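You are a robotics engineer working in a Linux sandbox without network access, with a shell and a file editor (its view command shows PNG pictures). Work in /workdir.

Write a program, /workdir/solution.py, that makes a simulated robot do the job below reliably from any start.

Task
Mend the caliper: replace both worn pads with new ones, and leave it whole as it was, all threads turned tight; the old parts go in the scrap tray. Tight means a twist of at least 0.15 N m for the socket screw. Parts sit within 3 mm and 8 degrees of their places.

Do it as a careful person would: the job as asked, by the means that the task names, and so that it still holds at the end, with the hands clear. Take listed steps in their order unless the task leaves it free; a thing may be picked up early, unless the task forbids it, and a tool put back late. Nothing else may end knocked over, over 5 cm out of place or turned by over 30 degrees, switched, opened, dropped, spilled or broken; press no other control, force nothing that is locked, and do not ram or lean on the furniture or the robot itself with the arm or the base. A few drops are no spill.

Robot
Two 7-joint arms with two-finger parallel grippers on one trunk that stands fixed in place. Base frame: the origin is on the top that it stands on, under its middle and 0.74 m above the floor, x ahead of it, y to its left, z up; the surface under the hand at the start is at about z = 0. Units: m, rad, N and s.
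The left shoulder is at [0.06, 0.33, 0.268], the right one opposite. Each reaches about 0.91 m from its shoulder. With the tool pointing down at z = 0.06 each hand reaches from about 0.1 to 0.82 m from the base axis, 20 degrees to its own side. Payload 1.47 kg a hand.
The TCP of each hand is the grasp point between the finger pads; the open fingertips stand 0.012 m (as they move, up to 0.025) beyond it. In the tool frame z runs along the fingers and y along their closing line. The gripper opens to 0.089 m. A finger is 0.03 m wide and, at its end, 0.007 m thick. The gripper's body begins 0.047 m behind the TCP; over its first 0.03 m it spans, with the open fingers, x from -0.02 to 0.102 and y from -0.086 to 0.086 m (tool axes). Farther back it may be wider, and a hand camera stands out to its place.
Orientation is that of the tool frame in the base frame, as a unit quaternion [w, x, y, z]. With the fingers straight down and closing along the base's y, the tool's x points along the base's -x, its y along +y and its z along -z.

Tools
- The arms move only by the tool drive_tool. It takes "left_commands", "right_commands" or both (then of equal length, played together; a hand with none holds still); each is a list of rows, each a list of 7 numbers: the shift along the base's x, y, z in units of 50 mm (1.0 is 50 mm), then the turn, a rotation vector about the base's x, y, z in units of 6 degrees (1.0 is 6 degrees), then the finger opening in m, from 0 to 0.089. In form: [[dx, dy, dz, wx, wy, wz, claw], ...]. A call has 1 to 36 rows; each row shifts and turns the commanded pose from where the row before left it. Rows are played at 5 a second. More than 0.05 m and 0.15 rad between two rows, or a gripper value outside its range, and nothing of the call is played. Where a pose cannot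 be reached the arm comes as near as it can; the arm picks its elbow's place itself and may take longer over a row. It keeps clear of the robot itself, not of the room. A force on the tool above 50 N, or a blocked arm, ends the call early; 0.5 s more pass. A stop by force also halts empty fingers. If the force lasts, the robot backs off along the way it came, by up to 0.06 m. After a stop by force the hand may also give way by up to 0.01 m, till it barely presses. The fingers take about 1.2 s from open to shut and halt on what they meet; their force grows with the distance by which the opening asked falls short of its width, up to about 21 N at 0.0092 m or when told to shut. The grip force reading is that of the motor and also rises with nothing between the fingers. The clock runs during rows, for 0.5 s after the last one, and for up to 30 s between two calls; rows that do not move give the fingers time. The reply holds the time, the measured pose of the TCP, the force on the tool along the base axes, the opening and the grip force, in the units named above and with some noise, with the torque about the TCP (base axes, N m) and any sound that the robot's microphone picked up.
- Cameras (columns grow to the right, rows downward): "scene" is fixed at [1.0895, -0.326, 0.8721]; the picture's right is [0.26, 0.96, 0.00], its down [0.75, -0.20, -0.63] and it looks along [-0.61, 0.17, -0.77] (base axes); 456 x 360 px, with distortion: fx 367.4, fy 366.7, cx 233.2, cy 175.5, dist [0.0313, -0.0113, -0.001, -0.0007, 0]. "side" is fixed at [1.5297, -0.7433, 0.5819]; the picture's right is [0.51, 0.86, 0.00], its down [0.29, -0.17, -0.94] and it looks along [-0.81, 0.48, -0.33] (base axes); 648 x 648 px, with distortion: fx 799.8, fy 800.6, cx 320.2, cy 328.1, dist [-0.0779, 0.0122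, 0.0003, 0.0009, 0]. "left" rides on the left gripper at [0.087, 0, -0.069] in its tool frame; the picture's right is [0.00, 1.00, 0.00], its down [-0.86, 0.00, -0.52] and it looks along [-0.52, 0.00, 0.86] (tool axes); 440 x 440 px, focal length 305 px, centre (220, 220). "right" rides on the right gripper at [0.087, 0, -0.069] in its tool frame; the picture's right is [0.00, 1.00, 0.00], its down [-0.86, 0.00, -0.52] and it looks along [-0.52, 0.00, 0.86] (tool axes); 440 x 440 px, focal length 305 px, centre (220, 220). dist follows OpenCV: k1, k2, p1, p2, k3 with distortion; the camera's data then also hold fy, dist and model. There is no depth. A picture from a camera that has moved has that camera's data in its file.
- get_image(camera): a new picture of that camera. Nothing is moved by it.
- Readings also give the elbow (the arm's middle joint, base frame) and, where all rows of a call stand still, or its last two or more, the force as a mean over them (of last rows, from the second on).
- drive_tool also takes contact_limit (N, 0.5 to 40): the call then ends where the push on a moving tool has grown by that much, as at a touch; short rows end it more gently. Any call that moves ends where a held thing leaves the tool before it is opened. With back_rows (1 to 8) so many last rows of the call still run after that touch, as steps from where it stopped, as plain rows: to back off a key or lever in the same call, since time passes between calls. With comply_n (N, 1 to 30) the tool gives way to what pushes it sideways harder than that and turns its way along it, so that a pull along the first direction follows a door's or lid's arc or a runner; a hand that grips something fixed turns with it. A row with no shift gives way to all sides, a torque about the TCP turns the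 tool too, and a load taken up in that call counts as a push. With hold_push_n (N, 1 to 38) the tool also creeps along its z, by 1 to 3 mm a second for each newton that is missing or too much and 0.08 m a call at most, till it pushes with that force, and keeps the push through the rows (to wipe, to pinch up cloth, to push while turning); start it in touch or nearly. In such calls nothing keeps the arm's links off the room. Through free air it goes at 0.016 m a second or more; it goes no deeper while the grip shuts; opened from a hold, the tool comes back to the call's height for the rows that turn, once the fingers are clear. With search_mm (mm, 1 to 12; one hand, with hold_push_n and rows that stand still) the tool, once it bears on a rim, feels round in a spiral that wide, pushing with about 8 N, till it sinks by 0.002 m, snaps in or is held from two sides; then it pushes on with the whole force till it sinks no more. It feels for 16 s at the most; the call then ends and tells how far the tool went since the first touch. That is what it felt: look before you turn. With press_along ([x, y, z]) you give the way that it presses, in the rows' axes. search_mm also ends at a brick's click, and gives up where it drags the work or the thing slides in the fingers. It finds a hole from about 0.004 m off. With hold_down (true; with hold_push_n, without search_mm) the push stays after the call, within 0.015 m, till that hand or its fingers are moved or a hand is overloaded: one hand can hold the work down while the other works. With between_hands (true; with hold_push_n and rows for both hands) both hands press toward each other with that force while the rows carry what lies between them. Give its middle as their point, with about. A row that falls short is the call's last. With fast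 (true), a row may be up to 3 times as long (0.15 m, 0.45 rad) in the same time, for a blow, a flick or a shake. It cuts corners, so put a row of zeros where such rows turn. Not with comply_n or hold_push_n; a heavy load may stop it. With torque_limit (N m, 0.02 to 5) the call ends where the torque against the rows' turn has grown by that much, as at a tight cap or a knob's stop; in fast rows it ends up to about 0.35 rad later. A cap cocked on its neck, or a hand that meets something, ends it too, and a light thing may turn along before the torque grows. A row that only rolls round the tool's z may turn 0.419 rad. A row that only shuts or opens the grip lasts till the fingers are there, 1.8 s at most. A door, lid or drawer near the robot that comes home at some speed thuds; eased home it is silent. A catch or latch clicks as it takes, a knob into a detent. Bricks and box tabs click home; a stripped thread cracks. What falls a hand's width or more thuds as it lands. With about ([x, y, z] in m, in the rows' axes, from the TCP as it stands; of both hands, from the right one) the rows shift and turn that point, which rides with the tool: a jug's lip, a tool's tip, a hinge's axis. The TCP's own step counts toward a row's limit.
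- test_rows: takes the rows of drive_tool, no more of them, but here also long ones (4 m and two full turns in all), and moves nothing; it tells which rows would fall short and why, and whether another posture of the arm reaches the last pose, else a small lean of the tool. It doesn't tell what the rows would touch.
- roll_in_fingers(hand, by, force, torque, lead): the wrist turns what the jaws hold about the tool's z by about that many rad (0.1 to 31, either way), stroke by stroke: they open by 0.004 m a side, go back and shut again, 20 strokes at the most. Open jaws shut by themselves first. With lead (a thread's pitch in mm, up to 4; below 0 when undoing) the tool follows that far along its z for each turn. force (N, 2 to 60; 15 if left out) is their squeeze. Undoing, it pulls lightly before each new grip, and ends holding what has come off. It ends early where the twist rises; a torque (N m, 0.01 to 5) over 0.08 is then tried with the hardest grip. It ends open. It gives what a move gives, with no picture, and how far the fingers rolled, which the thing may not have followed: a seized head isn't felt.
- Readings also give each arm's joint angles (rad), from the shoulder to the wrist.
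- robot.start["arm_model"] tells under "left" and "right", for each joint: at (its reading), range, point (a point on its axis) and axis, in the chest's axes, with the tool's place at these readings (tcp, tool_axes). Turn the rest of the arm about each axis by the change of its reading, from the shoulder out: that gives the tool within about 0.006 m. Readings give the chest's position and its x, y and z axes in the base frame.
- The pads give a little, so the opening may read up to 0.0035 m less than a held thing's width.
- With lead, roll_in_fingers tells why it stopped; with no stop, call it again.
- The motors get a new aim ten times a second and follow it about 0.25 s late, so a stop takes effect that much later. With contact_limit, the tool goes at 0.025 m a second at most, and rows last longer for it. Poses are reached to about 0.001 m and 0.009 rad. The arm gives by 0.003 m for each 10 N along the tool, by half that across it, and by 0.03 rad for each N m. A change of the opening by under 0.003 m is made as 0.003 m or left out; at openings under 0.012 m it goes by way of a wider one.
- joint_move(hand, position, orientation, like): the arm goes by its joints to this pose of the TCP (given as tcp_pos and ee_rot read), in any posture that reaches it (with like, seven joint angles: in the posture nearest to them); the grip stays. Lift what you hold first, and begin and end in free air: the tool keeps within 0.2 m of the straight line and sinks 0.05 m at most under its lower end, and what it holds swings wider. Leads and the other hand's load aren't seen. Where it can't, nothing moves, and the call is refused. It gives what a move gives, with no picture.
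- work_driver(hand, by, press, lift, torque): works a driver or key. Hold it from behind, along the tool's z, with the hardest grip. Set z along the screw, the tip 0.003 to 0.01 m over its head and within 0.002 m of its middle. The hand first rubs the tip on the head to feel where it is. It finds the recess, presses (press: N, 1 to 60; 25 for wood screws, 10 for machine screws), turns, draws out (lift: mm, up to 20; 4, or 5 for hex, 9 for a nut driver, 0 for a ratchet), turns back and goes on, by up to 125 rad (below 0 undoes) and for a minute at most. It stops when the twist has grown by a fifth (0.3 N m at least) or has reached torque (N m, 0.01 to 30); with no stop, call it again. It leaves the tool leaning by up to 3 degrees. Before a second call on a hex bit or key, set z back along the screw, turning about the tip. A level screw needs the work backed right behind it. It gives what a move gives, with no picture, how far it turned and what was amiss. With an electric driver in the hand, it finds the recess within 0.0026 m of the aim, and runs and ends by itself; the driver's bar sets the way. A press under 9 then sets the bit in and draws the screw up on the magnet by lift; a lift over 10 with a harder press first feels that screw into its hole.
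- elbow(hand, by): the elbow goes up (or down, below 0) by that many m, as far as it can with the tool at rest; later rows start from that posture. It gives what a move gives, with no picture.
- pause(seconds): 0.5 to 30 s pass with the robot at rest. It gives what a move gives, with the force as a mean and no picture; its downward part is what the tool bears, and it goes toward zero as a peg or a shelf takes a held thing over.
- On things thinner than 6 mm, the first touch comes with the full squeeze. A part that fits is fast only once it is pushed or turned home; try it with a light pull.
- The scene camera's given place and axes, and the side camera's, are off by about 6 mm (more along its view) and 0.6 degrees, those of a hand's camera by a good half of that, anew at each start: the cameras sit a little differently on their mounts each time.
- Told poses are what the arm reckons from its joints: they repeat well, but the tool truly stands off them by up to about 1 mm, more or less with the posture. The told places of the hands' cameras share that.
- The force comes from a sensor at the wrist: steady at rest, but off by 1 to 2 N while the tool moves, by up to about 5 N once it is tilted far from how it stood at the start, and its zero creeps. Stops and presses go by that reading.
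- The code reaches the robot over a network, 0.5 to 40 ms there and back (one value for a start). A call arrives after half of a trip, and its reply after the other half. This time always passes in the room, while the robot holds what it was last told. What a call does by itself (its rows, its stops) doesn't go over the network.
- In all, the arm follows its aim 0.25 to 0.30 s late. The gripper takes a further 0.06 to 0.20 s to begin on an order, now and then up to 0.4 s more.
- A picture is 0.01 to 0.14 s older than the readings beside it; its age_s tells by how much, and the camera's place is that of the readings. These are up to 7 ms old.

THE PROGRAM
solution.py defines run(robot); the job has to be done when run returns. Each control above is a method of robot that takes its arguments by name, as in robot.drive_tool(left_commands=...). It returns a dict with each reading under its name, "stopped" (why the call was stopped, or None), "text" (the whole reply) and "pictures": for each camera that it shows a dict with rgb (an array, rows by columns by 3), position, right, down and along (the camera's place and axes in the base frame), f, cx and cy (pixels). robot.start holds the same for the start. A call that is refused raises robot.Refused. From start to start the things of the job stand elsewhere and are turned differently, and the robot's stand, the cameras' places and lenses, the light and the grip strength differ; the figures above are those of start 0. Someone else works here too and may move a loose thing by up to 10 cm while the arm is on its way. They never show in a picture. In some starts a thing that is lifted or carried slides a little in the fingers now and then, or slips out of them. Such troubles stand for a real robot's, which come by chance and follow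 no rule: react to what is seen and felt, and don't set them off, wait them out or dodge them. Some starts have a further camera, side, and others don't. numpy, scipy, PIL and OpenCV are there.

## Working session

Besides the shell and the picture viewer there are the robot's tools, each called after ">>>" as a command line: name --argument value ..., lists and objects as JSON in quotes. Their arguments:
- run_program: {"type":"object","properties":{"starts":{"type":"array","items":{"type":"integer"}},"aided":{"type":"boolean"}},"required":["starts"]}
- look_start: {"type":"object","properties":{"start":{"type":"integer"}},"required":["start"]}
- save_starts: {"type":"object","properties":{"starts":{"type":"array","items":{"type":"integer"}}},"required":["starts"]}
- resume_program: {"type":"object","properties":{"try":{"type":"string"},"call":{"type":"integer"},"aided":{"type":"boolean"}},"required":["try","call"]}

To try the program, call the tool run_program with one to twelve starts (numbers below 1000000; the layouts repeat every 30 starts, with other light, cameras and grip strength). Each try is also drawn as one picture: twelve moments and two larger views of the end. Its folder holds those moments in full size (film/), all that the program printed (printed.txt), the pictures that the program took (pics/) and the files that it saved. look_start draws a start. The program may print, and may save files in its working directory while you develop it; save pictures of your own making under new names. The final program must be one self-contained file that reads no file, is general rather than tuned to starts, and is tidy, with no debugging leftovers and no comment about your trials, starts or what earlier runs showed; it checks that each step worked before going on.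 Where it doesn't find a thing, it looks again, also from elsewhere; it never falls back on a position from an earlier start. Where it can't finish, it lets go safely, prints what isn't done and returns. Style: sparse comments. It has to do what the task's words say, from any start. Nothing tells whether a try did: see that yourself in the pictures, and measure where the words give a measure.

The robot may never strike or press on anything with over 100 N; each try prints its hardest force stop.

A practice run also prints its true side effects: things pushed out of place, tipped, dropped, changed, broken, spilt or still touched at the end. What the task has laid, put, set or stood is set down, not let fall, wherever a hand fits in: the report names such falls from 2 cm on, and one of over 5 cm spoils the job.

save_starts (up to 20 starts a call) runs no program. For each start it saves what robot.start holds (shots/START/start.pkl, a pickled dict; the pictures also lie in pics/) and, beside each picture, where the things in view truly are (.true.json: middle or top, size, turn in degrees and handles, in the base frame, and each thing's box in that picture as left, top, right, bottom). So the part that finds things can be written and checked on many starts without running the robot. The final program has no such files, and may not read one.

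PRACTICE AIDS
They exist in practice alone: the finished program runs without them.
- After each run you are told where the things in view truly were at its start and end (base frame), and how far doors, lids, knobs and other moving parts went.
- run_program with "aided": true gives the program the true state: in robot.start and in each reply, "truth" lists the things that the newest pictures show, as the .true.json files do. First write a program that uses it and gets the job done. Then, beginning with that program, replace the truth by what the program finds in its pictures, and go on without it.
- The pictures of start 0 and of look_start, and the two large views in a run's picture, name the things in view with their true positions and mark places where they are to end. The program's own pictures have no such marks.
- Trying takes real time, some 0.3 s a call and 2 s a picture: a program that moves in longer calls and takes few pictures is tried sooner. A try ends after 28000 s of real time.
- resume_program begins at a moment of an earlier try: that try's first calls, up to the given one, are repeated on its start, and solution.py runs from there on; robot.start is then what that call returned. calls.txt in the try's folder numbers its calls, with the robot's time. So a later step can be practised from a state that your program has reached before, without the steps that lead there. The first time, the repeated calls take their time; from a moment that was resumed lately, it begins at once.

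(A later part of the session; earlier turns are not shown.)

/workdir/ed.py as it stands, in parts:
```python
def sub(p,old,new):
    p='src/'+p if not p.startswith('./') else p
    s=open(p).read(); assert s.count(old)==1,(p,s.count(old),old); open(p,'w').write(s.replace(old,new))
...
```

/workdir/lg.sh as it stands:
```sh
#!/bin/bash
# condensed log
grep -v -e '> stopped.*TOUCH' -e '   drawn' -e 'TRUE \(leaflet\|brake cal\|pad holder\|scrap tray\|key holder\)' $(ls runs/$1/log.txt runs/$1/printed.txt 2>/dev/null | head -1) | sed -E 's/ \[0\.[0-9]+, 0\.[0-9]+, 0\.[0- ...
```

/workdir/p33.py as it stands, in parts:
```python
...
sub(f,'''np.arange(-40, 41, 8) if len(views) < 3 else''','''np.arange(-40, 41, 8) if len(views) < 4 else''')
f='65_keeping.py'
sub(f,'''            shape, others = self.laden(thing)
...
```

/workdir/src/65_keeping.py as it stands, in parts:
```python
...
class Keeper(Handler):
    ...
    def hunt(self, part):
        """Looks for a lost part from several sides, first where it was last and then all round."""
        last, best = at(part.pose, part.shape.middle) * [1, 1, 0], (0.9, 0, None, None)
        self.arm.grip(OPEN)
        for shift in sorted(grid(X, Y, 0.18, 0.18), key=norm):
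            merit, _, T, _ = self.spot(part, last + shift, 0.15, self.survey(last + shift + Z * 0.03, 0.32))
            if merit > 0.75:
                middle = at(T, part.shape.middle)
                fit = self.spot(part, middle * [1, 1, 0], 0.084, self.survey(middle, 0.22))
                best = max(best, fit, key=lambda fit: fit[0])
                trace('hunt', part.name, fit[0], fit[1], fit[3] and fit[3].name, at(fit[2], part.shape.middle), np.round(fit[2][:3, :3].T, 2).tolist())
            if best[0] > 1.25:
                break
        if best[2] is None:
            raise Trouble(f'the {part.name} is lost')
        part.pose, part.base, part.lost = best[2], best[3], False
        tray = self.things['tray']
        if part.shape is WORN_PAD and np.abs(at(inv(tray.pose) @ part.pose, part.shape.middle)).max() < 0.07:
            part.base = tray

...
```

>>> resume_program --try "063_start191" --call 392

```text
start 191: the program ran to its end; ended at 1044 s after 132 calls; force stops 0; side effects: none; picture: runs/064_start191/film.png
truly, at the start (base frame, m): new brake pad middle [0.791, -0.253, 0.04], turned 135.0 degrees; pad spring middle [0.583, -0.124, 0.099], turned 135.0 degrees; new brake pad middle [0.756, -0.287, 0.04], turned 135.0 degrees; pad spring middle [0.549, -0.158, 0.099], turned 135.0 degrees; retaining bar middle [0.566, -0.141, 0.119], turned 135.0 degrees; socket screw middle [0.607, -0.1, 0.114], turned 135.0 degrees; socket screw middle [0.525, -0.182, 0.114], turned 135.0 degrees; worn pad middle [0.582, -0.125, 0.072], turned 135.0 degrees; worn pad middle [0.55, -0.157, 0.072], turned -45.0 degrees; scrap tray top [0.248, 0.05, 0.004], turned 102.0 degrees; leaflet middle [0.362, -0.462, 0.133], turned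 126.0 degrees; hex key middle [0.702, -0.408, 0.054], turned -105.0 degrees; scrap tray middle [0.248, 0.05, 0.015], turned 102.0 degrees; key holder middle [0.669, -0.399, 0.018], turned 165.0 degrees; brake caliper middle [0.566, -0.141, 0.072], turned 135.0 degrees
truly, at the end (base frame, m): new brake pad middle [0.58, -0.128, 0.072], turned 135.0 degrees; pad spring middle [0.467, -0.282, 0.009], turned 105.0 degrees; new brake pad middle [0.552, -0.154, 0.072], turned -45.0 degrees; pad spring middle [0.386, -0.201, 0.009], turned 105.0 degrees; retaining bar middle [0.346, -0.101, 0.01], turned 135.0 degrees; socket screw middle [0.387, -0.06, 0.014], turned 52.0 degrees; socket screw middle [0.305, -0.142, 0.014], turned 168.0 degrees; worn pad middle [0.278, 0.057, 0.009], turned -78.0 degrees; worn pad middle [0.206, 0.041, 0.009], turned 102.0 degrees; scrap tray top [0.248, 0.05, 0.004], turned 102.0 degrees; brake caliper middle [0.566, -0.141, 0.072], turned 135.0 degrees; hex key middle [0.702, -0.41, 0.054], turned -106.0 degrees; pad holder middle [0.773, -0.27, 0.013], turned 135.0 degrees; key holder middle [0.668, -0.4, 0.018], turned 164.0 degrees; leaflet middle [0.362, -0.462, 0.133], turned 126.0 degrees; scrap tray middle [0.248, 0.05, 0.015], turned 102.0 degrees
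DONE
```

```bash
cd /workdir && ./lg.sh 064_start191 200 | grep -v -e travel -e settle -e '] spot' | head -60
```

```text
[406 776s] hunt new pad 2 1.1237 0.8077 None [ 0.5688 -0.1383 0.0928] [[0.71, -0.71, 0.0], [0.31, 0.32, -0.9], [0.63, 0.63, 0.44]]
[418 806s] hunt new pad 2 1.2034 0.8551 None [ 0.5687 -0.1386 0.0926] [[0.71, -0.7, -0.0], [0.31, 0.31, -0.9], [0.63, 0.64, 0.44]]
[430 838s] hunt new pad 2 1.1732 0.8248 None [ 0.5688 -0.1384 0.0928] [[0.71, -0.71, 0.0], [0.31, 0.31, -0.9], [0.63, 0.64, 0.44]]
[442 868s] hunt new pad 2 1.2173 0.8665 None [ 0.5686 -0.1386 0.0927] [[0.71, -0.71, -0.0], [0.31, 0.31, -0.9], [0.63, 0.64, 0.44]]
[454 896s] hunt new pad 2 1.1956 0.8458 None [ 0.5687 -0.1385 0.093 ] [[0.71, -0.71, -0.0], [0.31, 0.32, -0.9], [0.63, 0.63, 0.45]]
[472 944s] hunt new pad 2 0.4402 0.4568 None [ 0.2557 -0.0226 0.0364] [[0.98, 0.21, -0.0], [-0.2, 0.95, -0.26], [-0.05, 0.25, 0.97]]
[484 978s] take new pad 2 0.03 [-0. 0.75 -0.66] [ 0.7878 -0.256 0.005 ]
[487 990s] locate new pad 2 0.8741 [-0.3 -0.3 0.1 -0.7 1.6 0.6]
[489 991s] locate new pad 2 0.8915 [-0.1 0.2 0.3 -0.8 2.2 -2.2]
[491 995s] gripped 0.0299 [ 0.3 -0.1 -0.4 0.8 -1. 1. ] [ 0.22 -0.54 0.23]
[494 998s] gauge wide 5 0.6421 0.8265 [ -0.7 0.3 -8.3 79.8 -78. -0.7]
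[494 998s] gauge new pad 2 0.8265 [ 0.3 -0.7 -8.3 -0.9 111.6 -0.4] 0.0299
[494 998s] SLID
[498 1004s] gauge wide 0 0.15 0.51 [ 1.6 1.5 -4.8 12.6 -14. 4.9]
[498 1004s] gauge wide 0 0.51 0.701 [ 2.3 1.5 3.6 8. -7.3 3.9]
[498 1004s] gauge wide 5 0.701 0.7957 [ 6.6 5.6 3. 92. -92.5 3.6]
[498 1004s] gauge new pad 2 0.7957 [ -8.6 0.7 3. 0.2 130.4 3.2] 0.0299
[498 1004s] SLID
[500 1006s] gauge new pad 2 0.8065 [-0. 0.1 0.2 1. 1.9 -1.2] 0.0299
[500 1006s] locate rack 0.9231 [-1.1 -0.8 -0.2 0.1 0. -0.2]
[505 1016s] lowered new pad 2 -0.0003 T [ 0. 0.1 -0.3] [ 0.2 -0.2 -0.3 2.4 -2.1 -0.2]
[507 1019s] take new pad 2 0.03 [ 0. 0.34 -0.94] [ 0.5478 -0.1592 0.0377]
[509 1020s] locate rack 0.5417 [ 0.2 0.2 -0. -7.4 8.4 1.9]
[509 1020s] searched rack 0.6208 [ 0.3 0.4 -0.1 -8.9 9.3 -2.2]
[509 1020s] inspect new pad 2 0.8143 [ -1. -1.1 -0.1 -23.6 22.6 0.2]
[511 1022s] locate rack 0.6842 [-0.5 -0.5 0.4 -1.9 3.7 1.5]
[511 1022s] inspect new pad 2 0.7477 [ 0.5 0.3 0.1 5.2 -4.4 -3.4]
[513 1025s] gripped 0.0299 [-0.2 -0.3 0.9 4.4 2.2 0.9] [-0.03 0.04 0.9 ]
[518 1033s] gauge wide -2 0.6842 0.7742 [ -1.2 -1. -0.9 -26.7 30.2 1.6]
[518 1033s] gauge new pad 2 0.7742 [ 1.5 -0.2 -0.9 -2.6 -40.2 1.5] 0.0299
[518 1033s] SLID
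[518 1033s] locate caliper 0.9071 [ 0. 0.2 0. -0.4 -0.1 -0.2]
[521 1041s] lowered new pad 2 -0.0001 T [-0.9 -0.6 -1. ] [-0.7 0.7 -0.1 -0.5 3.8 3.6]
[524 1044s] locate caliper 0.9331 [ 0.3 -0.2 -0.1 0. -0.4 0. ]
[524 1044s] inspect new pad 2 0.8919 [-0.1 -0.1 0. -7.8 9.4 -2.8]
[524 1044s] fitted new pad 2 [-0.8 0.5 -0.1 -8.3 13.3 0.8]
```

```bash
cd /workdir && python3 - <<'EOF'
from ed import *
sub('65_keeping.py','            if best[0] > 1.25:\n','            if best[0] > 1.25 or best[1] > 0.78:\n')
EOF
python3 build.py e4.py
```

```text
2011 lines
```

>>> run_program --starts '[199,200,201,202,203,204,205,206,207,208,209,210]'

```text
start 199: the program ran to its end; ended at 962 s after 521 calls; force stops 0; side effects: none; picture: runs/065_start199/film.png
truly, at the start (base frame, m): new brake pad middle [0.767, -0.364, 0.04], turned 155.0 degrees; pad spring middle [0.583, -0.124, 0.099], turned 135.0 degrees; new brake pad middle [0.746, -0.409, 0.04], turned 155.0 degrees; pad spring middle [0.549, -0.158, 0.099], turned 135.0 degrees; retaining bar middle [0.566, -0.141, 0.119], turned 135.0 degrees; socket screw middle [0.607, -0.1, 0.114], turned 135.0 degrees; socket screw middle [0.525, -0.182, 0.114], turned 135.0 degrees; worn pad middle [0.582, -0.125, 0.072], turned 135.0 degrees; worn pad middle [0.55, -0.157, 0.072], turned -45.0 degrees; scrap tray top [0.309, 0.028, 0.004], turned 113.0 degrees; leaflet middle [0.344, -0.472, 0.133], turned 137.0 degrees; brake caliper middle [0.566, -0.141, 0.072], turned 135.0 degrees; scrap tray middle [0.309, 0.028, 0.015], turned 113.0 degrees; hex key middle [0.592, -0.47, 0.054], turned -133.0 degrees
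truly, at the end (base frame, m): new brake pad middle [0.579, -0.128, 0.072], turned 135.0 degrees; pad spring middle [0.583, -0.124, 0.099], turned 135.0 degrees; new brake pad middle [0.553, -0.155, 0.072], turned -45.0 degrees; pad spring middle [0.549, -0.158, 0.099], turned 135.0 degrees; retaining bar middle [0.566, -0.141, 0.119], turned 135.0 degrees; socket screw middle [0.607, -0.1, 0.114], turned -29.0 degrees; socket screw middle [0.525, -0.182, 0.114], turned -45.0 degrees; worn pad middle [0.325, -0.01, 0.009], turned 23.0 degrees; worn pad middle [0.292, 0.067, 0.009], turned 20.0 degrees; scrap tray top [0.309, 0.028, 0.004], turned 113.0 degrees; hex key middle [0.592, -0.468, 0.054], turned -133.0 degrees; key holder middle [0.566, -0.446, 0.018], turned 137.0 degrees; leaflet middle [0.344, -0.472, 0.133], turned 137.0 degrees; pad holder middle [0.757, -0.385, 0.013], turned 155.0 degrees; brake caliper middle [0.566, -0.141, 0.072], turned 135.0 degrees
[192 376s] TROUBLE the bar has slipped out of the fingers
ALL DONE

start 200: the program ran to its end; ended at 859 s after 451 calls; force stops 0; side effects: none; picture: runs/065_start200/film.png
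truly, at the start (base frame, m): new brake pad middle [0.455, -0.083, 0.04], turned 47.0 degrees; pad spring middle [0.583, 0.124, 0.099], turned 45.0 degrees; new brake pad middle [0.419, -0.05, 0.04], turned 47.0 degrees; pad spring middle [0.549, 0.158, 0.099], turned 45.0 degrees; retaining bar middle [0.566, 0.141, 0.119], turned 45.0 degrees; socket screw middle [0.607, 0.1, 0.114], turned 45.0 degrees; socket screw middle [0.525, 0.182, 0.114], turned 45.0 degrees; worn pad middle [0.581, 0.126, 0.072], turned 45.0 degrees; worn pad middle [0.55, 0.157, 0.072], turned -135.0 degrees; scrap tray top [0.733, 0.486, 0.004], turned 55.0 degrees; hex key middle [0.275, 0.038, 0.054], turned 109.0 degrees; leaflet middle [0.34, 0.467, 0.133], turned 38.0 degrees; brake caliper middle [0.566, 0.141, 0.072], turned 45.0 degrees; key holder middle [0.308, 0.05, 0.018], turned 19.0 degrees; pad holder middle [0.439, -0.068, 0.013], turned 47.0 degrees
truly, at the end (base frame, m): new brake pad middle [0.579, 0.128, 0.072], turned 45.0 degrees; pad spring middle [0.583, 0.124, 0.099], turned 45.0 degrees; new brake pad middle [0.552, 0.155, 0.072], turned -135.0 degrees; pad spring middle [0.548, 0.157, 0.099], turned 45.0 degrees; retaining bar middle [0.566, 0.142, 0.119], turned 45.0 degrees; socket screw middle [0.607, 0.1, 0.114], turned -153.0 degrees; socket screw middle [0.525, 0.182, 0.114], turned -132.0 degrees; worn pad middle [0.755, 0.517, 0.009], turned 145.0 degrees; worn pad middle [0.716, 0.463, 0.009], turned -37.0 degrees; scrap tray top [0.733, 0.486, 0.004], turned 55.0 degrees; hex key middle [0.276, 0.04, 0.054], turned 109.0 degrees; key holder middle [0.308, 0.05, 0.018], turned 19.0 degrees; pad holder middle [0.437, -0.067, 0.013], turned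 47.0 degrees; brake caliper middle [0.566, 0.141, 0.072], turned 45.0 degrees
ALL DONE

start 201: the program ran to its end; ended at 1284 s after 684 calls; force stops 0; side effects: cal key on the floor; picture: runs/065_start201/film.png
truly, at the start (base frame, m): new brake pad middle [0.473, 0.677, 0.04], turned -137.0 degrees; pad spring middle [0.266, 0.441, 0.099], turned -135.0 degrees; new brake pad middle [0.506, 0.641, 0.04], turned -137.0 degrees; pad spring middle [0.3, 0.407, 0.099], turned -135.0 degrees; retaining bar middle [0.283, 0.424, 0.119], turned -135.0 degrees; socket screw middle [0.242, 0.465, 0.114], turned -135.0 degrees; socket screw middle [0.324, 0.383, 0.114], turned -135.0 degrees; worn pad middle [0.267, 0.44, 0.072], turned -135.0 degrees; worn pad middle [0.299, 0.408, 0.072], turned 45.0 degrees; scrap tray top [0.146, 0.1, 0.004], turned -143.0 degrees; brake caliper middle [0.283, 0.424, 0.072], turned -135.0 degrees; leaflet middle [0.594, 0.187, 0.133], turned -131.0 degrees; hex key middle [0.561, 0.562, 0.054], turned -15.0 degrees; key holder middle [0.552, 0.528, 0.018], turned -105.0 degrees; scrap tray middle [0.146, 0.1, 0.015], turned -143.0 degrees
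truly, at the end (base frame, m): new brake pad middle [0.295, 0.41, 0.072], turned 45.0 degrees; pad spring middle [0.266, 0.441, 0.099], turned -134.0 degrees; new brake pad middle [0.269, 0.438, 0.072], turned -135.0 degrees; pad spring middle [0.299, 0.407, 0.099], turned -135.0 degrees; retaining bar middle [0.283, 0.424, 0.119], turned -135.0 degrees; socket screw middle [0.241, 0.465, 0.122], turned 22.0 degrees; socket screw middle [0.323, 0.383, 0.122], turned 112.0 degrees; worn pad middle [0.171, 0.117, 0.009], turned 126.0 degrees; worn pad middle [0.117, 0.078, 0.009], turned -54.0 degrees; scrap tray top [0.146, 0.1, 0.004], turned -143.0 degrees; pad holder middle [0.488, 0.66, 0.013], turned -137.0 degrees; key holder middle [0.551, 0.527, 0.018], turned -105.0 degrees; brake caliper middle [0.282, 0.424, 0.072], turned -135.0 degrees
[371 678s] TROUBLE the key has slipped out of the fingers
[433 798s] TROUBLE the key is lost
^^
  File "solution.py", line 1564, in recover
    self.restore(part)
    ~~~~~~~~~~~~^^^^^^
  File "solution.py", line 1551, in restore
    self.hunt(part)
    ~~~~~~~~~^^^^^^
  File "solution.py", line 1533, in hunt
    raise Trouble(f'the {part.name} is lost')
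<run_path>.Trouble: the key is lost

start 202: the program ran to its end; ended at 886 s after 472 calls; force stops 0; side effects: none; picture: runs/065_start202/film.png
truly, at the start (base frame, m): new brake pad middle [0.063, -0.182, 0.04], turned -38.0 degrees; pad spring middle [0.266, -0.441, 0.099], turned -45.0 degrees; new brake pad middle [0.093, -0.143, 0.04], turned -38.0 degrees; pad spring middle [0.3, -0.407, 0.099], turned -45.0 degrees; retaining bar middle [0.283, -0.424, 0.119], turned -45.0 degrees; socket screw middle [0.242, -0.465, 0.114], turned -45.0 degrees; socket screw middle [0.324, -0.383, 0.114], turned -45.0 degrees; worn pad middle [0.267, -0.44, 0.072], turned -45.0 degrees; worn pad middle [0.299, -0.408, 0.072], turned 135.0 degrees; scrap tray top [0.59, -0.604, 0.004], turned -11.0 degrees; leaflet middle [0.531, -0.115, 0.133], turned -35.0 degrees; hex key middle [0.138, -0.045, 0.054], turned 74.0 degrees; key holder middle [0.171, -0.054, 0.018], turned -16.0 degrees
truly, at the end (base frame, m): new brake pad middle [0.27, -0.438, 0.072], turned -45.0 degrees; pad spring middle [0.267, -0.441, 0.099], turned 135.0 degrees; new brake pad middle [0.297, -0.411, 0.072], turned 135.0 degrees; pad spring middle [0.3, -0.408, 0.099], turned -45.0 degrees; retaining bar middle [0.283, -0.425, 0.119], turned -45.0 degrees; socket screw middle [0.242, -0.465, 0.114], turned 156.0 degrees; socket screw middle [0.324, -0.383, 0.114], turned -176.0 degrees; worn pad middle [0.562, -0.599, 0.009], turned -101.0 degrees; worn pad middle [0.627, -0.611, 0.009], turned 79.0 degrees; scrap tray top [0.59, -0.604, 0.004], turned -11.0 degrees; hex key middle [0.138, -0.045, 0.054], turned 74.0 degrees; key holder middle [0.172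, -0.055, 0.018], turned -15.0 degrees; pad holder middle [0.076, -0.165, 0.013], turned -38.0 degrees; leaflet middle [0.531, -0.115, 0.133], turned -35.0 degrees; brake caliper middle [0.283, -0.424, 0.072], turned -45.0 degrees
ALL DONE

start 203: the program ran to its end; ended at 888 s after 465 calls; force stops 0; side effects: none; picture: runs/065_start203/film.png
truly, at the start (base frame, m): new brake pad middle [0.731, -0.348, 0.04], turned 121.0 degrees; pad spring middle [0.583, -0.124, 0.099], turned 135.0 degrees; new brake pad middle [0.689, -0.373, 0.04], turned 121.0 degrees; pad spring middle [0.549, -0.158, 0.099], turned 135.0 degrees; retaining bar middle [0.566, -0.141, 0.119], turned 135.0 degrees; socket screw middle [0.607, -0.1, 0.114], turned 135.0 degrees; socket screw middle [0.525, -0.182, 0.114], turned 135.0 degrees; worn pad middle [0.582, -0.125, 0.072], turned 135.0 degrees; worn pad middle [0.55, -0.157, 0.072], turned -45.0 degrees; scrap tray top [0.297, -0.034, 0.004], turned 141.0 degrees; leaflet middle [0.352, -0.435, 0.133], turned 131.0 degrees; scrap tray middle [0.297, -0.034, 0.015], turned 141.0 degrees; brake caliper middle [0.566, -0.141, 0.072], turned 135.0 degrees; hex key middle [0.645, -0.453, 0.054], turned -136.0 degrees; key holder middle [0.621, -0.428, 0.018], turned 134.0 degrees
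truly, at the end (base frame, m): new brake pad middle [0.579, -0.127, 0.072], turned 135.0 degrees; pad spring middle [0.583, -0.124, 0.099], turned 135.0 degrees; new brake pad middle [0.552, -0.155, 0.072], turned -45.0 degrees; pad spring middle [0.549, -0.158, 0.099], turned 135.0 degrees; retaining bar middle [0.566, -0.141, 0.119], turned 135.0 degrees; socket screw middle [0.607, -0.1, 0.114], turned -94.0 degrees; socket screw middle [0.525, -0.182, 0.114], turned -36.0 degrees; worn pad middle [0.27, -0.013, 0.009], turned -129.0 degrees; worn pad middle [0.327, -0.06, 0.009], turned -128.0 degrees; scrap tray top [0.297, -0.034, 0.004], turned 141.0 degrees; hex key middle [0.644, -0.454, 0.054], turned -137.0 degrees; key holder middle [0.621, -0.428, 0.018], turned 134.0 degrees; pad holder middle [0.71, -0.36, 0.013], turned 121.0 degrees; leaflet middle [0.352, -0.435, 0.133], turned 131.0 degrees; brake caliper middle [0.566, -0.141, 0.072], turned 135.0 degrees
ALL DONE

start 204: the program ran to its end; ended at 1019 s after 553 calls; force stops 0; side effects: none; picture: runs/065_start204/film.png
truly, at the start (base frame, m): new brake pad middle [0.397, 0.652, 0.04], turned -105.0 degrees; pad spring middle [0.266, 0.441, 0.099], turned -135.0 degrees; new brake pad middle [0.444, 0.64, 0.04], turned -105.0 degrees; pad spring middle [0.3, 0.407, 0.099], turned -135.0 degrees; retaining bar middle [0.283, 0.424, 0.119], turned -135.0 degrees; socket screw middle [0.242, 0.465, 0.114], turned -135.0 degrees; socket screw middle [0.324, 0.383, 0.114], turned -135.0 degrees; worn pad middle [0.267, 0.44, 0.072], turned -135.0 degrees; worn pad middle [0.299, 0.408, 0.072], turned 45.0 degrees; scrap tray top [0.202, 0.195, 0.004], turned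 -116.0 degrees; leaflet middle [0.517, 0.128, 0.133], turned -144.0 degrees; scrap tray middle [0.202, 0.195, 0.015], turned -116.0 degrees
truly, at the end (base frame, m): new brake pad middle [0.268, 0.437, 0.072], turned -135.0 degrees; pad spring middle [0.265, 0.44, 0.099], turned -136.0 degrees; new brake pad middle [0.296, 0.41, 0.072], turned 45.0 degrees; pad spring middle [0.299, 0.407, 0.099], turned -136.0 degrees; retaining bar middle [0.283, 0.424, 0.119], turned -135.0 degrees; socket screw middle [0.241, 0.465, 0.114], turned -132.0 degrees; socket screw middle [0.323, 0.383, 0.114], turned 104.0 degrees; worn pad middle [0.189, 0.168, 0.009], turned -26.0 degrees; worn pad middle [0.218, 0.228, 0.009], turned 154.0 degrees; scrap tray top [0.202, 0.195, 0.004], turned -116.0 degrees; hex key middle [0.649, 0.475, 0.054], turned -72.0 degrees; key holder middle [0.616, 0.463, 0.018], turned -162.0 degrees; pad holder middle [0.418, 0.646, 0.013], turned -105.0 degrees; leaflet middle [0.517, 0.128, 0.133], turned -144.0 degrees; brake caliper middle [0.282, 0.424, 0.072], turned -135.0 degrees
ALL DONE

start 205: the program ran to its end; ended at 927 s after 500 calls; force stops 0; side effects: none; picture: runs/065_start205/film.png
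truly, at the start (base frame, m): new brake pad middle [0.798, -0.31, 0.04], turned 112.0 degrees; pad spring middle [0.512, -0.124, 0.099], turned 135.0 degrees; new brake pad middle [0.753, -0.329, 0.04], turned 112.0 degrees; pad spring middle [0.478, -0.158, 0.099], turned 135.0 degrees; retaining bar middle [0.495, -0.141, 0.119], turned 135.0 degrees; socket screw middle [0.536, -0.1, 0.114], turned 135.0 degrees; socket screw middle [0.454, -0.182, 0.114], turned 135.0 degrees; worn pad middle [0.511, -0.125, 0.072], turned 135.0 degrees; worn pad middle [0.479, -0.157, 0.072], turned -45.0 degrees; scrap tray top [0.266, 0.02, 0.004], turned 109.0 degrees; leaflet middle [0.342, -0.447, 0.133], turned 133.0 degrees; brake caliper middle [0.495, -0.141, 0.072], turned 135.0 degrees; scrap tray middle [0.266, 0.02, 0.015], turned 109.0 degrees; hex key middle [0.632, -0.496, 0.054], turned -161.0 degrees; key holder middle [0.621, -0.463, 0.018], turned 109.0 degrees
truly, at the end (base frame, m): new brake pad middle [0.509, -0.127, 0.072], turned 135.0 degrees; pad spring middle [0.512, -0.125, 0.099], turned 135.0 degrees; new brake pad middle [0.482, -0.155, 0.072], turned -45.0 degrees; pad spring middle [0.479, -0.158, 0.099], turned 135.0 degrees; retaining bar middle [0.496, -0.141, 0.119], turned 135.0 degrees; socket screw middle [0.536, -0.1, 0.114], turned -59.0 degrees; socket screw middle [0.454, -0.182, 0.114], turned -7.0 degrees; worn pad middle [0.254, 0.061, 0.009], turned -161.0 degrees; worn pad middle [0.278, -0.021, 0.009], turned -160.0 degrees; scrap tray top [0.266, 0.02, 0.004], turned 109.0 degrees; hex key middle [0.632, -0.496, 0.054], turned -160.0 degrees; key holder middle [0.621, -0.463, 0.018], turned 109.0 degrees; pad holder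 middle [0.776, -0.319, 0.013], turned 112.0 degrees; leaflet middle [0.342, -0.447, 0.133], turned 133.0 degrees; brake caliper middle [0.495, -0.141, 0.072], turned 135.0 degrees
ALL DONE

start 206: the program ran to its end; ended at 873 s after 462 calls; force stops 0; side effects: none; picture: runs/065_start206/film.png
truly, at the start (base frame, m): new brake pad middle [0.5, 0.644, 0.04], turned -129.0 degrees; pad spring middle [0.266, 0.441, 0.099], turned -135.0 degrees; new brake pad middle [0.538, 0.613, 0.04], turned -129.0 degrees; pad spring middle [0.3, 0.407, 0.099], turned -135.0 degrees; retaining bar middle [0.283, 0.424, 0.119], turned -135.0 degrees; socket screw middle [0.242, 0.465, 0.114], turned -135.0 degrees; socket screw middle [0.324, 0.383, 0.114], turned -135.0 degrees; worn pad middle [0.267, 0.44, 0.072], turned -135.0 degrees; worn pad middle [0.299, 0.408, 0.072], turned 45.0 degrees; scrap tray top [0.202, 0.121, 0.004], turned -139.0 degrees; brake caliper middle [0.283, 0.424, 0.072], turned -135.0 degrees; leaflet middle [0.594, 0.218, 0.133], turned -149.0 degrees; scrap tray middle [0.202, 0.121, 0.015], turned -139.0 degrees
truly, at the end (base frame, m): new brake pad middle [0.296, 0.41, 0.072], turned 45.0 degrees; pad spring middle [0.267, 0.441, 0.099], turned -135.0 degrees; new brake pad middle [0.269, 0.438, 0.072], turned -135.0 degrees; pad spring middle [0.3, 0.408, 0.099], turned -135.0 degrees; retaining bar middle [0.283, 0.424, 0.119], turned -135.0 degrees; socket screw middle [0.242, 0.465, 0.114], turned -12.0 degrees; socket screw middle [0.324, 0.383, 0.114], turned 77.0 degrees; worn pad middle [0.172, 0.094, 0.009], turned 130.0 degrees; worn pad middle [0.227, 0.143, 0.009], turned -47.0 degrees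; scrap tray top [0.202, 0.121, 0.004], turned -139.0 degrees; hex key middle [0.668, 0.568, 0.054], turned -41.0 degrees; key holder middle [0.645, 0.541, 0.018], turned -130.0 degrees; pad holder middle [0.517, 0.63, 0.013], turned -129.0 degrees; leaflet middle [0.594, 0.218, 0.133], turned -149.0 degrees; brake caliper middle [0.283, 0.424, 0.072], turned -135.0 degrees
ALL DONE

start 207: the program ran to its end; ended at 1328 s after 719 calls; force stops 0; side effects: none; picture: runs/065_start207/film.png
truly, at the start (base frame, m): new brake pad middle [0.771, -0.308, 0.04], turned 161.0 degrees; pad spring middle [0.512, -0.124, 0.099], turned 135.0 degrees; new brake pad middle [0.755, -0.354, 0.04], turned 161.0 degrees; pad spring middle [0.478, -0.158, 0.099], turned 135.0 degrees; retaining bar middle [0.495, -0.141, 0.119], turned 135.0 degrees; socket screw middle [0.536, -0.1, 0.114], turned 135.0 degrees; socket screw middle [0.454, -0.182, 0.114], turned 135.0 degrees; worn pad middle [0.511, -0.125, 0.072], turned 135.0 degrees; worn pad middle [0.479, -0.157, 0.072], turned -45.0 degrees; scrap tray top [0.229, 0.006, 0.004], turned 131.0 degrees; brake caliper middle [0.495, -0.141, 0.072], turned 135.0 degrees; leaflet middle [0.333, -0.461, 0.133], turned 129.0 degrees
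truly, at the end (base frame, m): new brake pad middle [0.508, -0.128, 0.072], turned 135.0 degrees; pad spring middle [0.512, -0.124, 0.099], turned 135.0 degrees; new brake pad middle [0.482, -0.155, 0.072], turned -45.0 degrees; pad spring middle [0.479, -0.158, 0.099], turned 135.0 degrees; retaining bar middle [0.495, -0.142, 0.119], turned 135.0 degrees; socket screw middle [0.536, -0.1, 0.114], turned -10.0 degrees; socket screw middle [0.454, -0.183, 0.114], turned 99.0 degrees; worn pad middle [0.253, -0.023, 0.009], turned 40.0 degrees; worn pad middle [0.199, 0.04, 0.009], turned 41.0 degrees; scrap tray top [0.229, 0.006, 0.004], turned 131.0 degrees; hex key middle [0.599, -0.42, 0.054], turned -129.0 degrees; key holder middle [0.569, -0.397, 0.018], turned 141.0 degrees; pad holder middle [0.763, -0.329, 0.013], turned 161.0 degrees; leaflet middle [0.333, -0.461, 0.133], turned 129.0 degrees; brake caliper middle [0.495, -0.141, 0.072], turned 135.0 degrees
[250 486s] TROUBLE the bar does not come free
[422 781s] TROUBLE the arm fell short of its place
ALL DONE

start 208: the program ran to its end; ended at 972 s after 493 calls; force stops 0; side effects: none; picture: runs/065_start208/film.png
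truly, at the start (base frame, m): new brake pad middle [0.44, 0.617, 0.04], turned -146.0 degrees; pad spring middle [0.266, 0.441, 0.099], turned -135.0 degrees; new brake pad middle [0.467, 0.576, 0.04], turned -146.0 degrees; pad spring middle [0.3, 0.407, 0.099], turned -135.0 degrees; retaining bar middle [0.283, 0.424, 0.119], turned -135.0 degrees; socket screw middle [0.242, 0.465, 0.114], turned -135.0 degrees; socket screw middle [0.324, 0.383, 0.114], turned -135.0 degrees; worn pad middle [0.267, 0.44, 0.072], turned -135.0 degrees; worn pad middle [0.299, 0.408, 0.072], turned 45.0 degrees; scrap tray top [0.133, 0.141, 0.004], turned -170.0 degrees; leaflet middle [0.514, 0.123, 0.133], turned -146.0 degrees; scrap tray middle [0.133, 0.141, 0.015], turned -170.0 degrees
truly, at the end (base frame, m): new brake pad middle [0.296, 0.411, 0.072], turned 45.0 degrees; pad spring middle [0.266, 0.44, 0.099], turned -135.0 degrees; new brake pad middle [0.269, 0.438, 0.072], turned -135.0 degrees; pad spring middle [0.3, 0.408, 0.099], turned -135.0 degrees; retaining bar middle [0.283, 0.424, 0.119], turned -135.0 degrees; socket screw middle [0.242, 0.465, 0.114], turned -132.0 degrees; socket screw middle [0.324, 0.383, 0.114], turned 83.0 degrees; worn pad middle [0.165, 0.146, 0.009], turned -80.0 degrees; worn pad middle [0.094, 0.133, 0.009], turned -80.0 degrees; scrap tray top [0.133, 0.141, 0.004], turned -170.0 degrees; hex key middle [0.656, 0.57, 0.054], turned -73.0 degrees; key holder middle [0.622, 0.561, 0.018], turned -163.0 degrees; pad holder middle [0.452, 0.598, 0.013], turned -146.0 degrees; brake caliper middle [0.283, 0.424, 0.072], turned -135.0 degrees
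ALL DONE

start 209: the program ran to its end; ended at 1925 s after 945 calls; force stops 0; side effects: none; picture: runs/065_start209/film.png
truly, at the start (base frame, m): new brake pad middle [0.7, -0.548, 0.04], turned 53.0 degrees; pad spring middle [0.724, -0.2, 0.099], turned 90.0 degrees; new brake pad middle [0.661, -0.519, 0.04], turned 53.0 degrees; pad spring middle [0.676, -0.2, 0.099], turned 90.0 degrees; retaining bar middle [0.7, -0.2, 0.119], turned 90.0 degrees; socket screw middle [0.758, -0.2, 0.114], turned 90.0 degrees; socket screw middle [0.642, -0.2, 0.114], turned 90.0 degrees; worn pad middle [0.722, -0.2, 0.072], turned 90.0 degrees; worn pad middle [0.678, -0.2, 0.072], turned -90.0 degrees; scrap tray top [0.675, 0.083, 0.004], turned 96.0 degrees; leaflet middle [0.424, -0.192, 0.133], turned 86.0 degrees; hex key middle [0.47, -0.541, 0.054], turned 177.0 degrees; key holder middle [0.472, -0.506, 0.018], turned 87.0 degrees; brake caliper middle [0.7, -0.2, 0.072], turned 90.0 degrees; scrap tray middle [0.675, 0.083, 0.015], turned 96.0 degrees; pad holder middle [0.682, -0.535, 0.013], turned 53.0 degrees
truly, at the end (base frame, m): new brake pad middle [0.719, -0.199, 0.072], turned 90.0 degrees; pad spring middle [0.724, -0.199, 0.099], turned 90.0 degrees; new brake pad middle [0.681, -0.2, 0.072], turned -90.0 degrees; pad spring middle [0.677, -0.2, 0.099], turned 90.0 degrees; retaining bar middle [0.701, -0.201, 0.119], turned 90.0 degrees; socket screw middle [0.758, -0.2, 0.114], turned 23.0 degrees; socket screw middle [0.642, -0.2, 0.114], turned -35.0 degrees; worn pad middle [0.672, 0.12, 0.009], turned -174.0 degrees; worn pad middle [0.679, 0.054, 0.009], turned 9.0 degrees; scrap tray top [0.675,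 0.083, 0.004], turned 96.0 degrees; hex key middle [0.466, -0.531, 0.054], turned 175.0 degrees; key holder middle [0.47, -0.497, 0.018], turned 85.0 degrees; pad holder middle [0.682, -0.534, 0.013], turned 54.0 degrees; leaflet middle [0.424, -0.192, 0.133], turned 86.0 degrees; brake caliper middle [0.7, -0.2, 0.072], turned 90.0 degrees
ALL DONE

start 210: the program ran to its end; ended at 989 s after 533 calls; force stops 0; side effects: cal worn was dropped, not set down; picture: runs/065_start210/film.png
truly, at the start (base frame, m): new brake pad middle [0.762, -0.29, 0.04], turned 118.0 degrees; pad spring middle [0.583, -0.124, 0.099], turned 135.0 degrees; new brake pad middle [0.719, -0.313, 0.04], turned 118.0 degrees; pad spring middle [0.549, -0.158, 0.099], turned 135.0 degrees; retaining bar middle [0.566, -0.141, 0.119], turned 135.0 degrees; socket screw middle [0.607, -0.1, 0.114], turned 135.0 degrees; socket screw middle [0.525, -0.182, 0.114], turned 135.0 degrees; worn pad middle [0.582, -0.125, 0.072], turned 135.0 degrees; worn pad middle [0.55, -0.157, 0.072], turned -45.0 degrees; scrap tray top [0.272, 0.018, 0.004], turned 169.0 degrees; leaflet middle [0.364, -0.46, 0.133], turned 134.0 degrees; brake caliper middle [0.566, -0.141, 0.072], turned 135.0 degrees; scrap tray middle [0.272, 0.018, 0.015], turned 169.0 degrees; hex key middle [0.599, -0.461, 0.054], turned -167.0 degrees
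truly, at the end (base frame, m): new brake pad middle [0.58, -0.128, 0.072], turned 135.0 degrees; pad spring middle [0.583, -0.124, 0.099], turned 135.0 degrees; new brake pad middle [0.552, -0.154, 0.072], turned -45.0 degrees; pad spring middle [0.549, -0.157, 0.099], turned 135.0 degrees; retaining bar middle [0.566, -0.141, 0.119], turned 135.0 degrees; socket screw middle [0.607, -0.1, 0.114], turned -27.0 degrees; socket screw middle [0.525, -0.182, 0.114], turned -30.0 degrees; worn pad middle [0.301, 0.013, 0.009], turned -102.0 degrees; worn pad middle [0.262, 0.038, 0.016], turned -96.0 degrees; scrap tray top [0.271, 0.018, 0.004], turned 168.0 degrees; hex key middle [0.597, -0.461, 0.054], turned -168.0 degrees; key holder middle [0.591, -0.429, 0.018], turned 103.0 degrees; leaflet middle [0.364, -0.46, 0.133], turned 134.0 degrees; pad holder middle [0.74, -0.301, 0.013], turned 118.0 degrees; brake caliper middle [0.566, -0.141, 0.072], turned 135.0 degrees
[242 456s] TROUBLE the worn pad 2 has slipped out of the fingers
ALL DONE
```

```bash
cd /workdir && ls && ./lg.sh 065_start201 200 | tail -60
```

```text
P0.pkl
base0.py
base1.py
build.py
dev.py
devtail.py
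e1.py
e10.py
e11.py
e12.py
e2.py
e3.py
e4.py
e5.py
e6.py
e7.py
e8.py
e9.py
e_tmp.py
ed.py
final_v1.py
final_v2.py
g1.py
g2.py
g3.py
g4.py
g5.py
g6.py
geo.py
lg.sh
lib.py
m1.txt
m2.txt
mc.py
mc_1.pkl
mc_2.pkl
mc_gen.py
mcs.sh
mk.sh
mock.py
mont.py
o1.txt
o2.txt
p1.py
p10.py
p11.py
p12.py
p13.py
p14.py
p15.py
p16.py
p17.py
p18.py
p19.py
p2.py
p20.py
p21.py
p22.py
p23.py
p24.py
p25.py
p26.py
p27.py
p28.py
p29.py
p3.py
p30.py
p31.py
p32.py
p33.py
p4.py
p5.py
p6.py
p7.py
p8.py
p9.py
pic.py
pics
runs
shots
solution.py
src
src_v1
src_v2
src_v3
src_v4
src_v5
src_v6
src_v7
src_v8
st.py
start0
summ.py
t1.py
t10.py
t11.py
t12.py
t13.py
t14.py
t15.py
t16.py
t17.py
t18.py
t19.py
t2.py
t20.py
t21.py
t22.py
t23.py
t24.py
t25.py
t26.py
t3.py
t30.py
t31.py
t32.py
t33.py
t34.py
t35.py
t36.py
t37.py
t38.py
t39.py
t4.py
t40.py
t41.py
t42.py
t43.py
t44.py
t45.py
t5.py
t6.py
t7.py
t8.py
t9.py
th.sh
v
x1.py
[613 1147s] spot key [(0.0, 0.0), (0.56, 0.39), (0.56, 0.39), (0.41, 0.31), (0.41, 0.28), (0.37, 0.44)]
[613 1147s] travel False 2
[615 1153s] travel False 2
[617 1156s] travel False 2
[619 1159s] spot key [(0.0, 0.0), (0.24, 0.13), (0.24, 0.13), (0.29, 0.19), (0.3, 0.38), (0.29, 0.19), (0.31, 0.33)]
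[619 1159s] TROUBLE the key is lost
[621 1166s] travel False 2
[624 1169s] travel False 2
[626 1171s] travel False 2
[629 1174s] spot key [(0.0, 0.0), (0.2, 0.12), (0.2, 0.12), (0.3, 0.23), (0.38, 0.26), (0.31, 0.36)]
[630 1180s] travel False 2
[632 1182s] travel False 2
[634 1185s] travel False 2
[636 1188s] spot key [(0.0, 0.0), (0.05, 0.0), (0.05, 0.0), (0.37, 0.26), (0.37, 0.28)]
[636 1188s] travel False 2
[639 1196s] travel False 2
[641 1199s] travel False 2
[643 1202s] spot key [(0.0, 0.0), (0.58, 0.44), (0.58, 0.44), (0.45, 0.32), (0.31, 0.23), (0.39, 0.43), (0.22, 0.32)]
[643 1202s] travel False 2
[646 1210s] travel False 2
[648 1213s] travel False 2
[650 1216s] spot key [(0.0, 0.0), (0.23, 0.13), (0.23, 0.13), (0.42, 0.3), (0.28, 0.24), (0.31, 0.32), (0.65, 0.45)]
[650 1216s] travel False 2
[652 1222s] travel False 2
[654 1225s] travel False 2
[656 1228s] spot key [(0.0, 0.0), (0.31, 0.21), (0.31, 0.21), (0.11, 0.21), (0.18, 0.21)]
[656 1228s] travel False 2
[658 1234s] travel False 2
[660 1237s] travel False 2
[662 1240s] spot key [(0.0, 0.0), (0.05, 0.0), (0.05, 0.0), (0.56, 0.43), (0.47, 0.47), (0.36, 0.24)]
[662 1240s] travel False 2
[665 1247s] travel False 2
[667 1250s] travel False 2
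[669 1255s] spot key [(0.0, 0.0), (0.37, 0.29), (0.37, 0.29), (0.54, 0.38), (0.38, 0.26), (0.4, 0.44)]
[669 1255s] travel False 2
[671 1262s] travel False 2
[673 1266s] travel False 2
[675 1269s] spot key [(0.0, 0.0), (0.58, 0.39), (0.58, 0.39), (0.43, 0.34), (0.43, 0.3), (0.62, 0.61)]
[675 1269s] travel False 2
[677 1274s] travel False 2
[679 1277s] travel False 2
[681 1280s] spot key [(0.0, 0.0), (0.23, 0.12), (0.23, 0.12), (0.27, 0.16), (0.25, 0.34), (0.32, 0.36)]
[681 1280s] TROUBLE the key is lost
[681 1280s] Traceback (most recent call last):
 File "solution.py", line 2007, in dev_run
 trace('=====', k, name); _LAST['step'] = k; job.attempt(step); save_state(job, k + 1)
 ~~~~~~~~~~~^^^^^^
 File "solution.py", line 1910, in attempt
 self.recover()
 ~~~~~~~~~~~~^^
 File "solution.py", line 1564, in recover
 self.restore(part)
 ~~~~~~~~~~~~^^^^^^
 File "solution.py", line 1551, in restore
 self.hunt(part)
 ~~~~~~~~~^^^^^^
 File "solution.py", line 1533, in hunt
 raise Trouble(f'the {part.name} is lost')
<run_path>.Trouble: the key is lost
```

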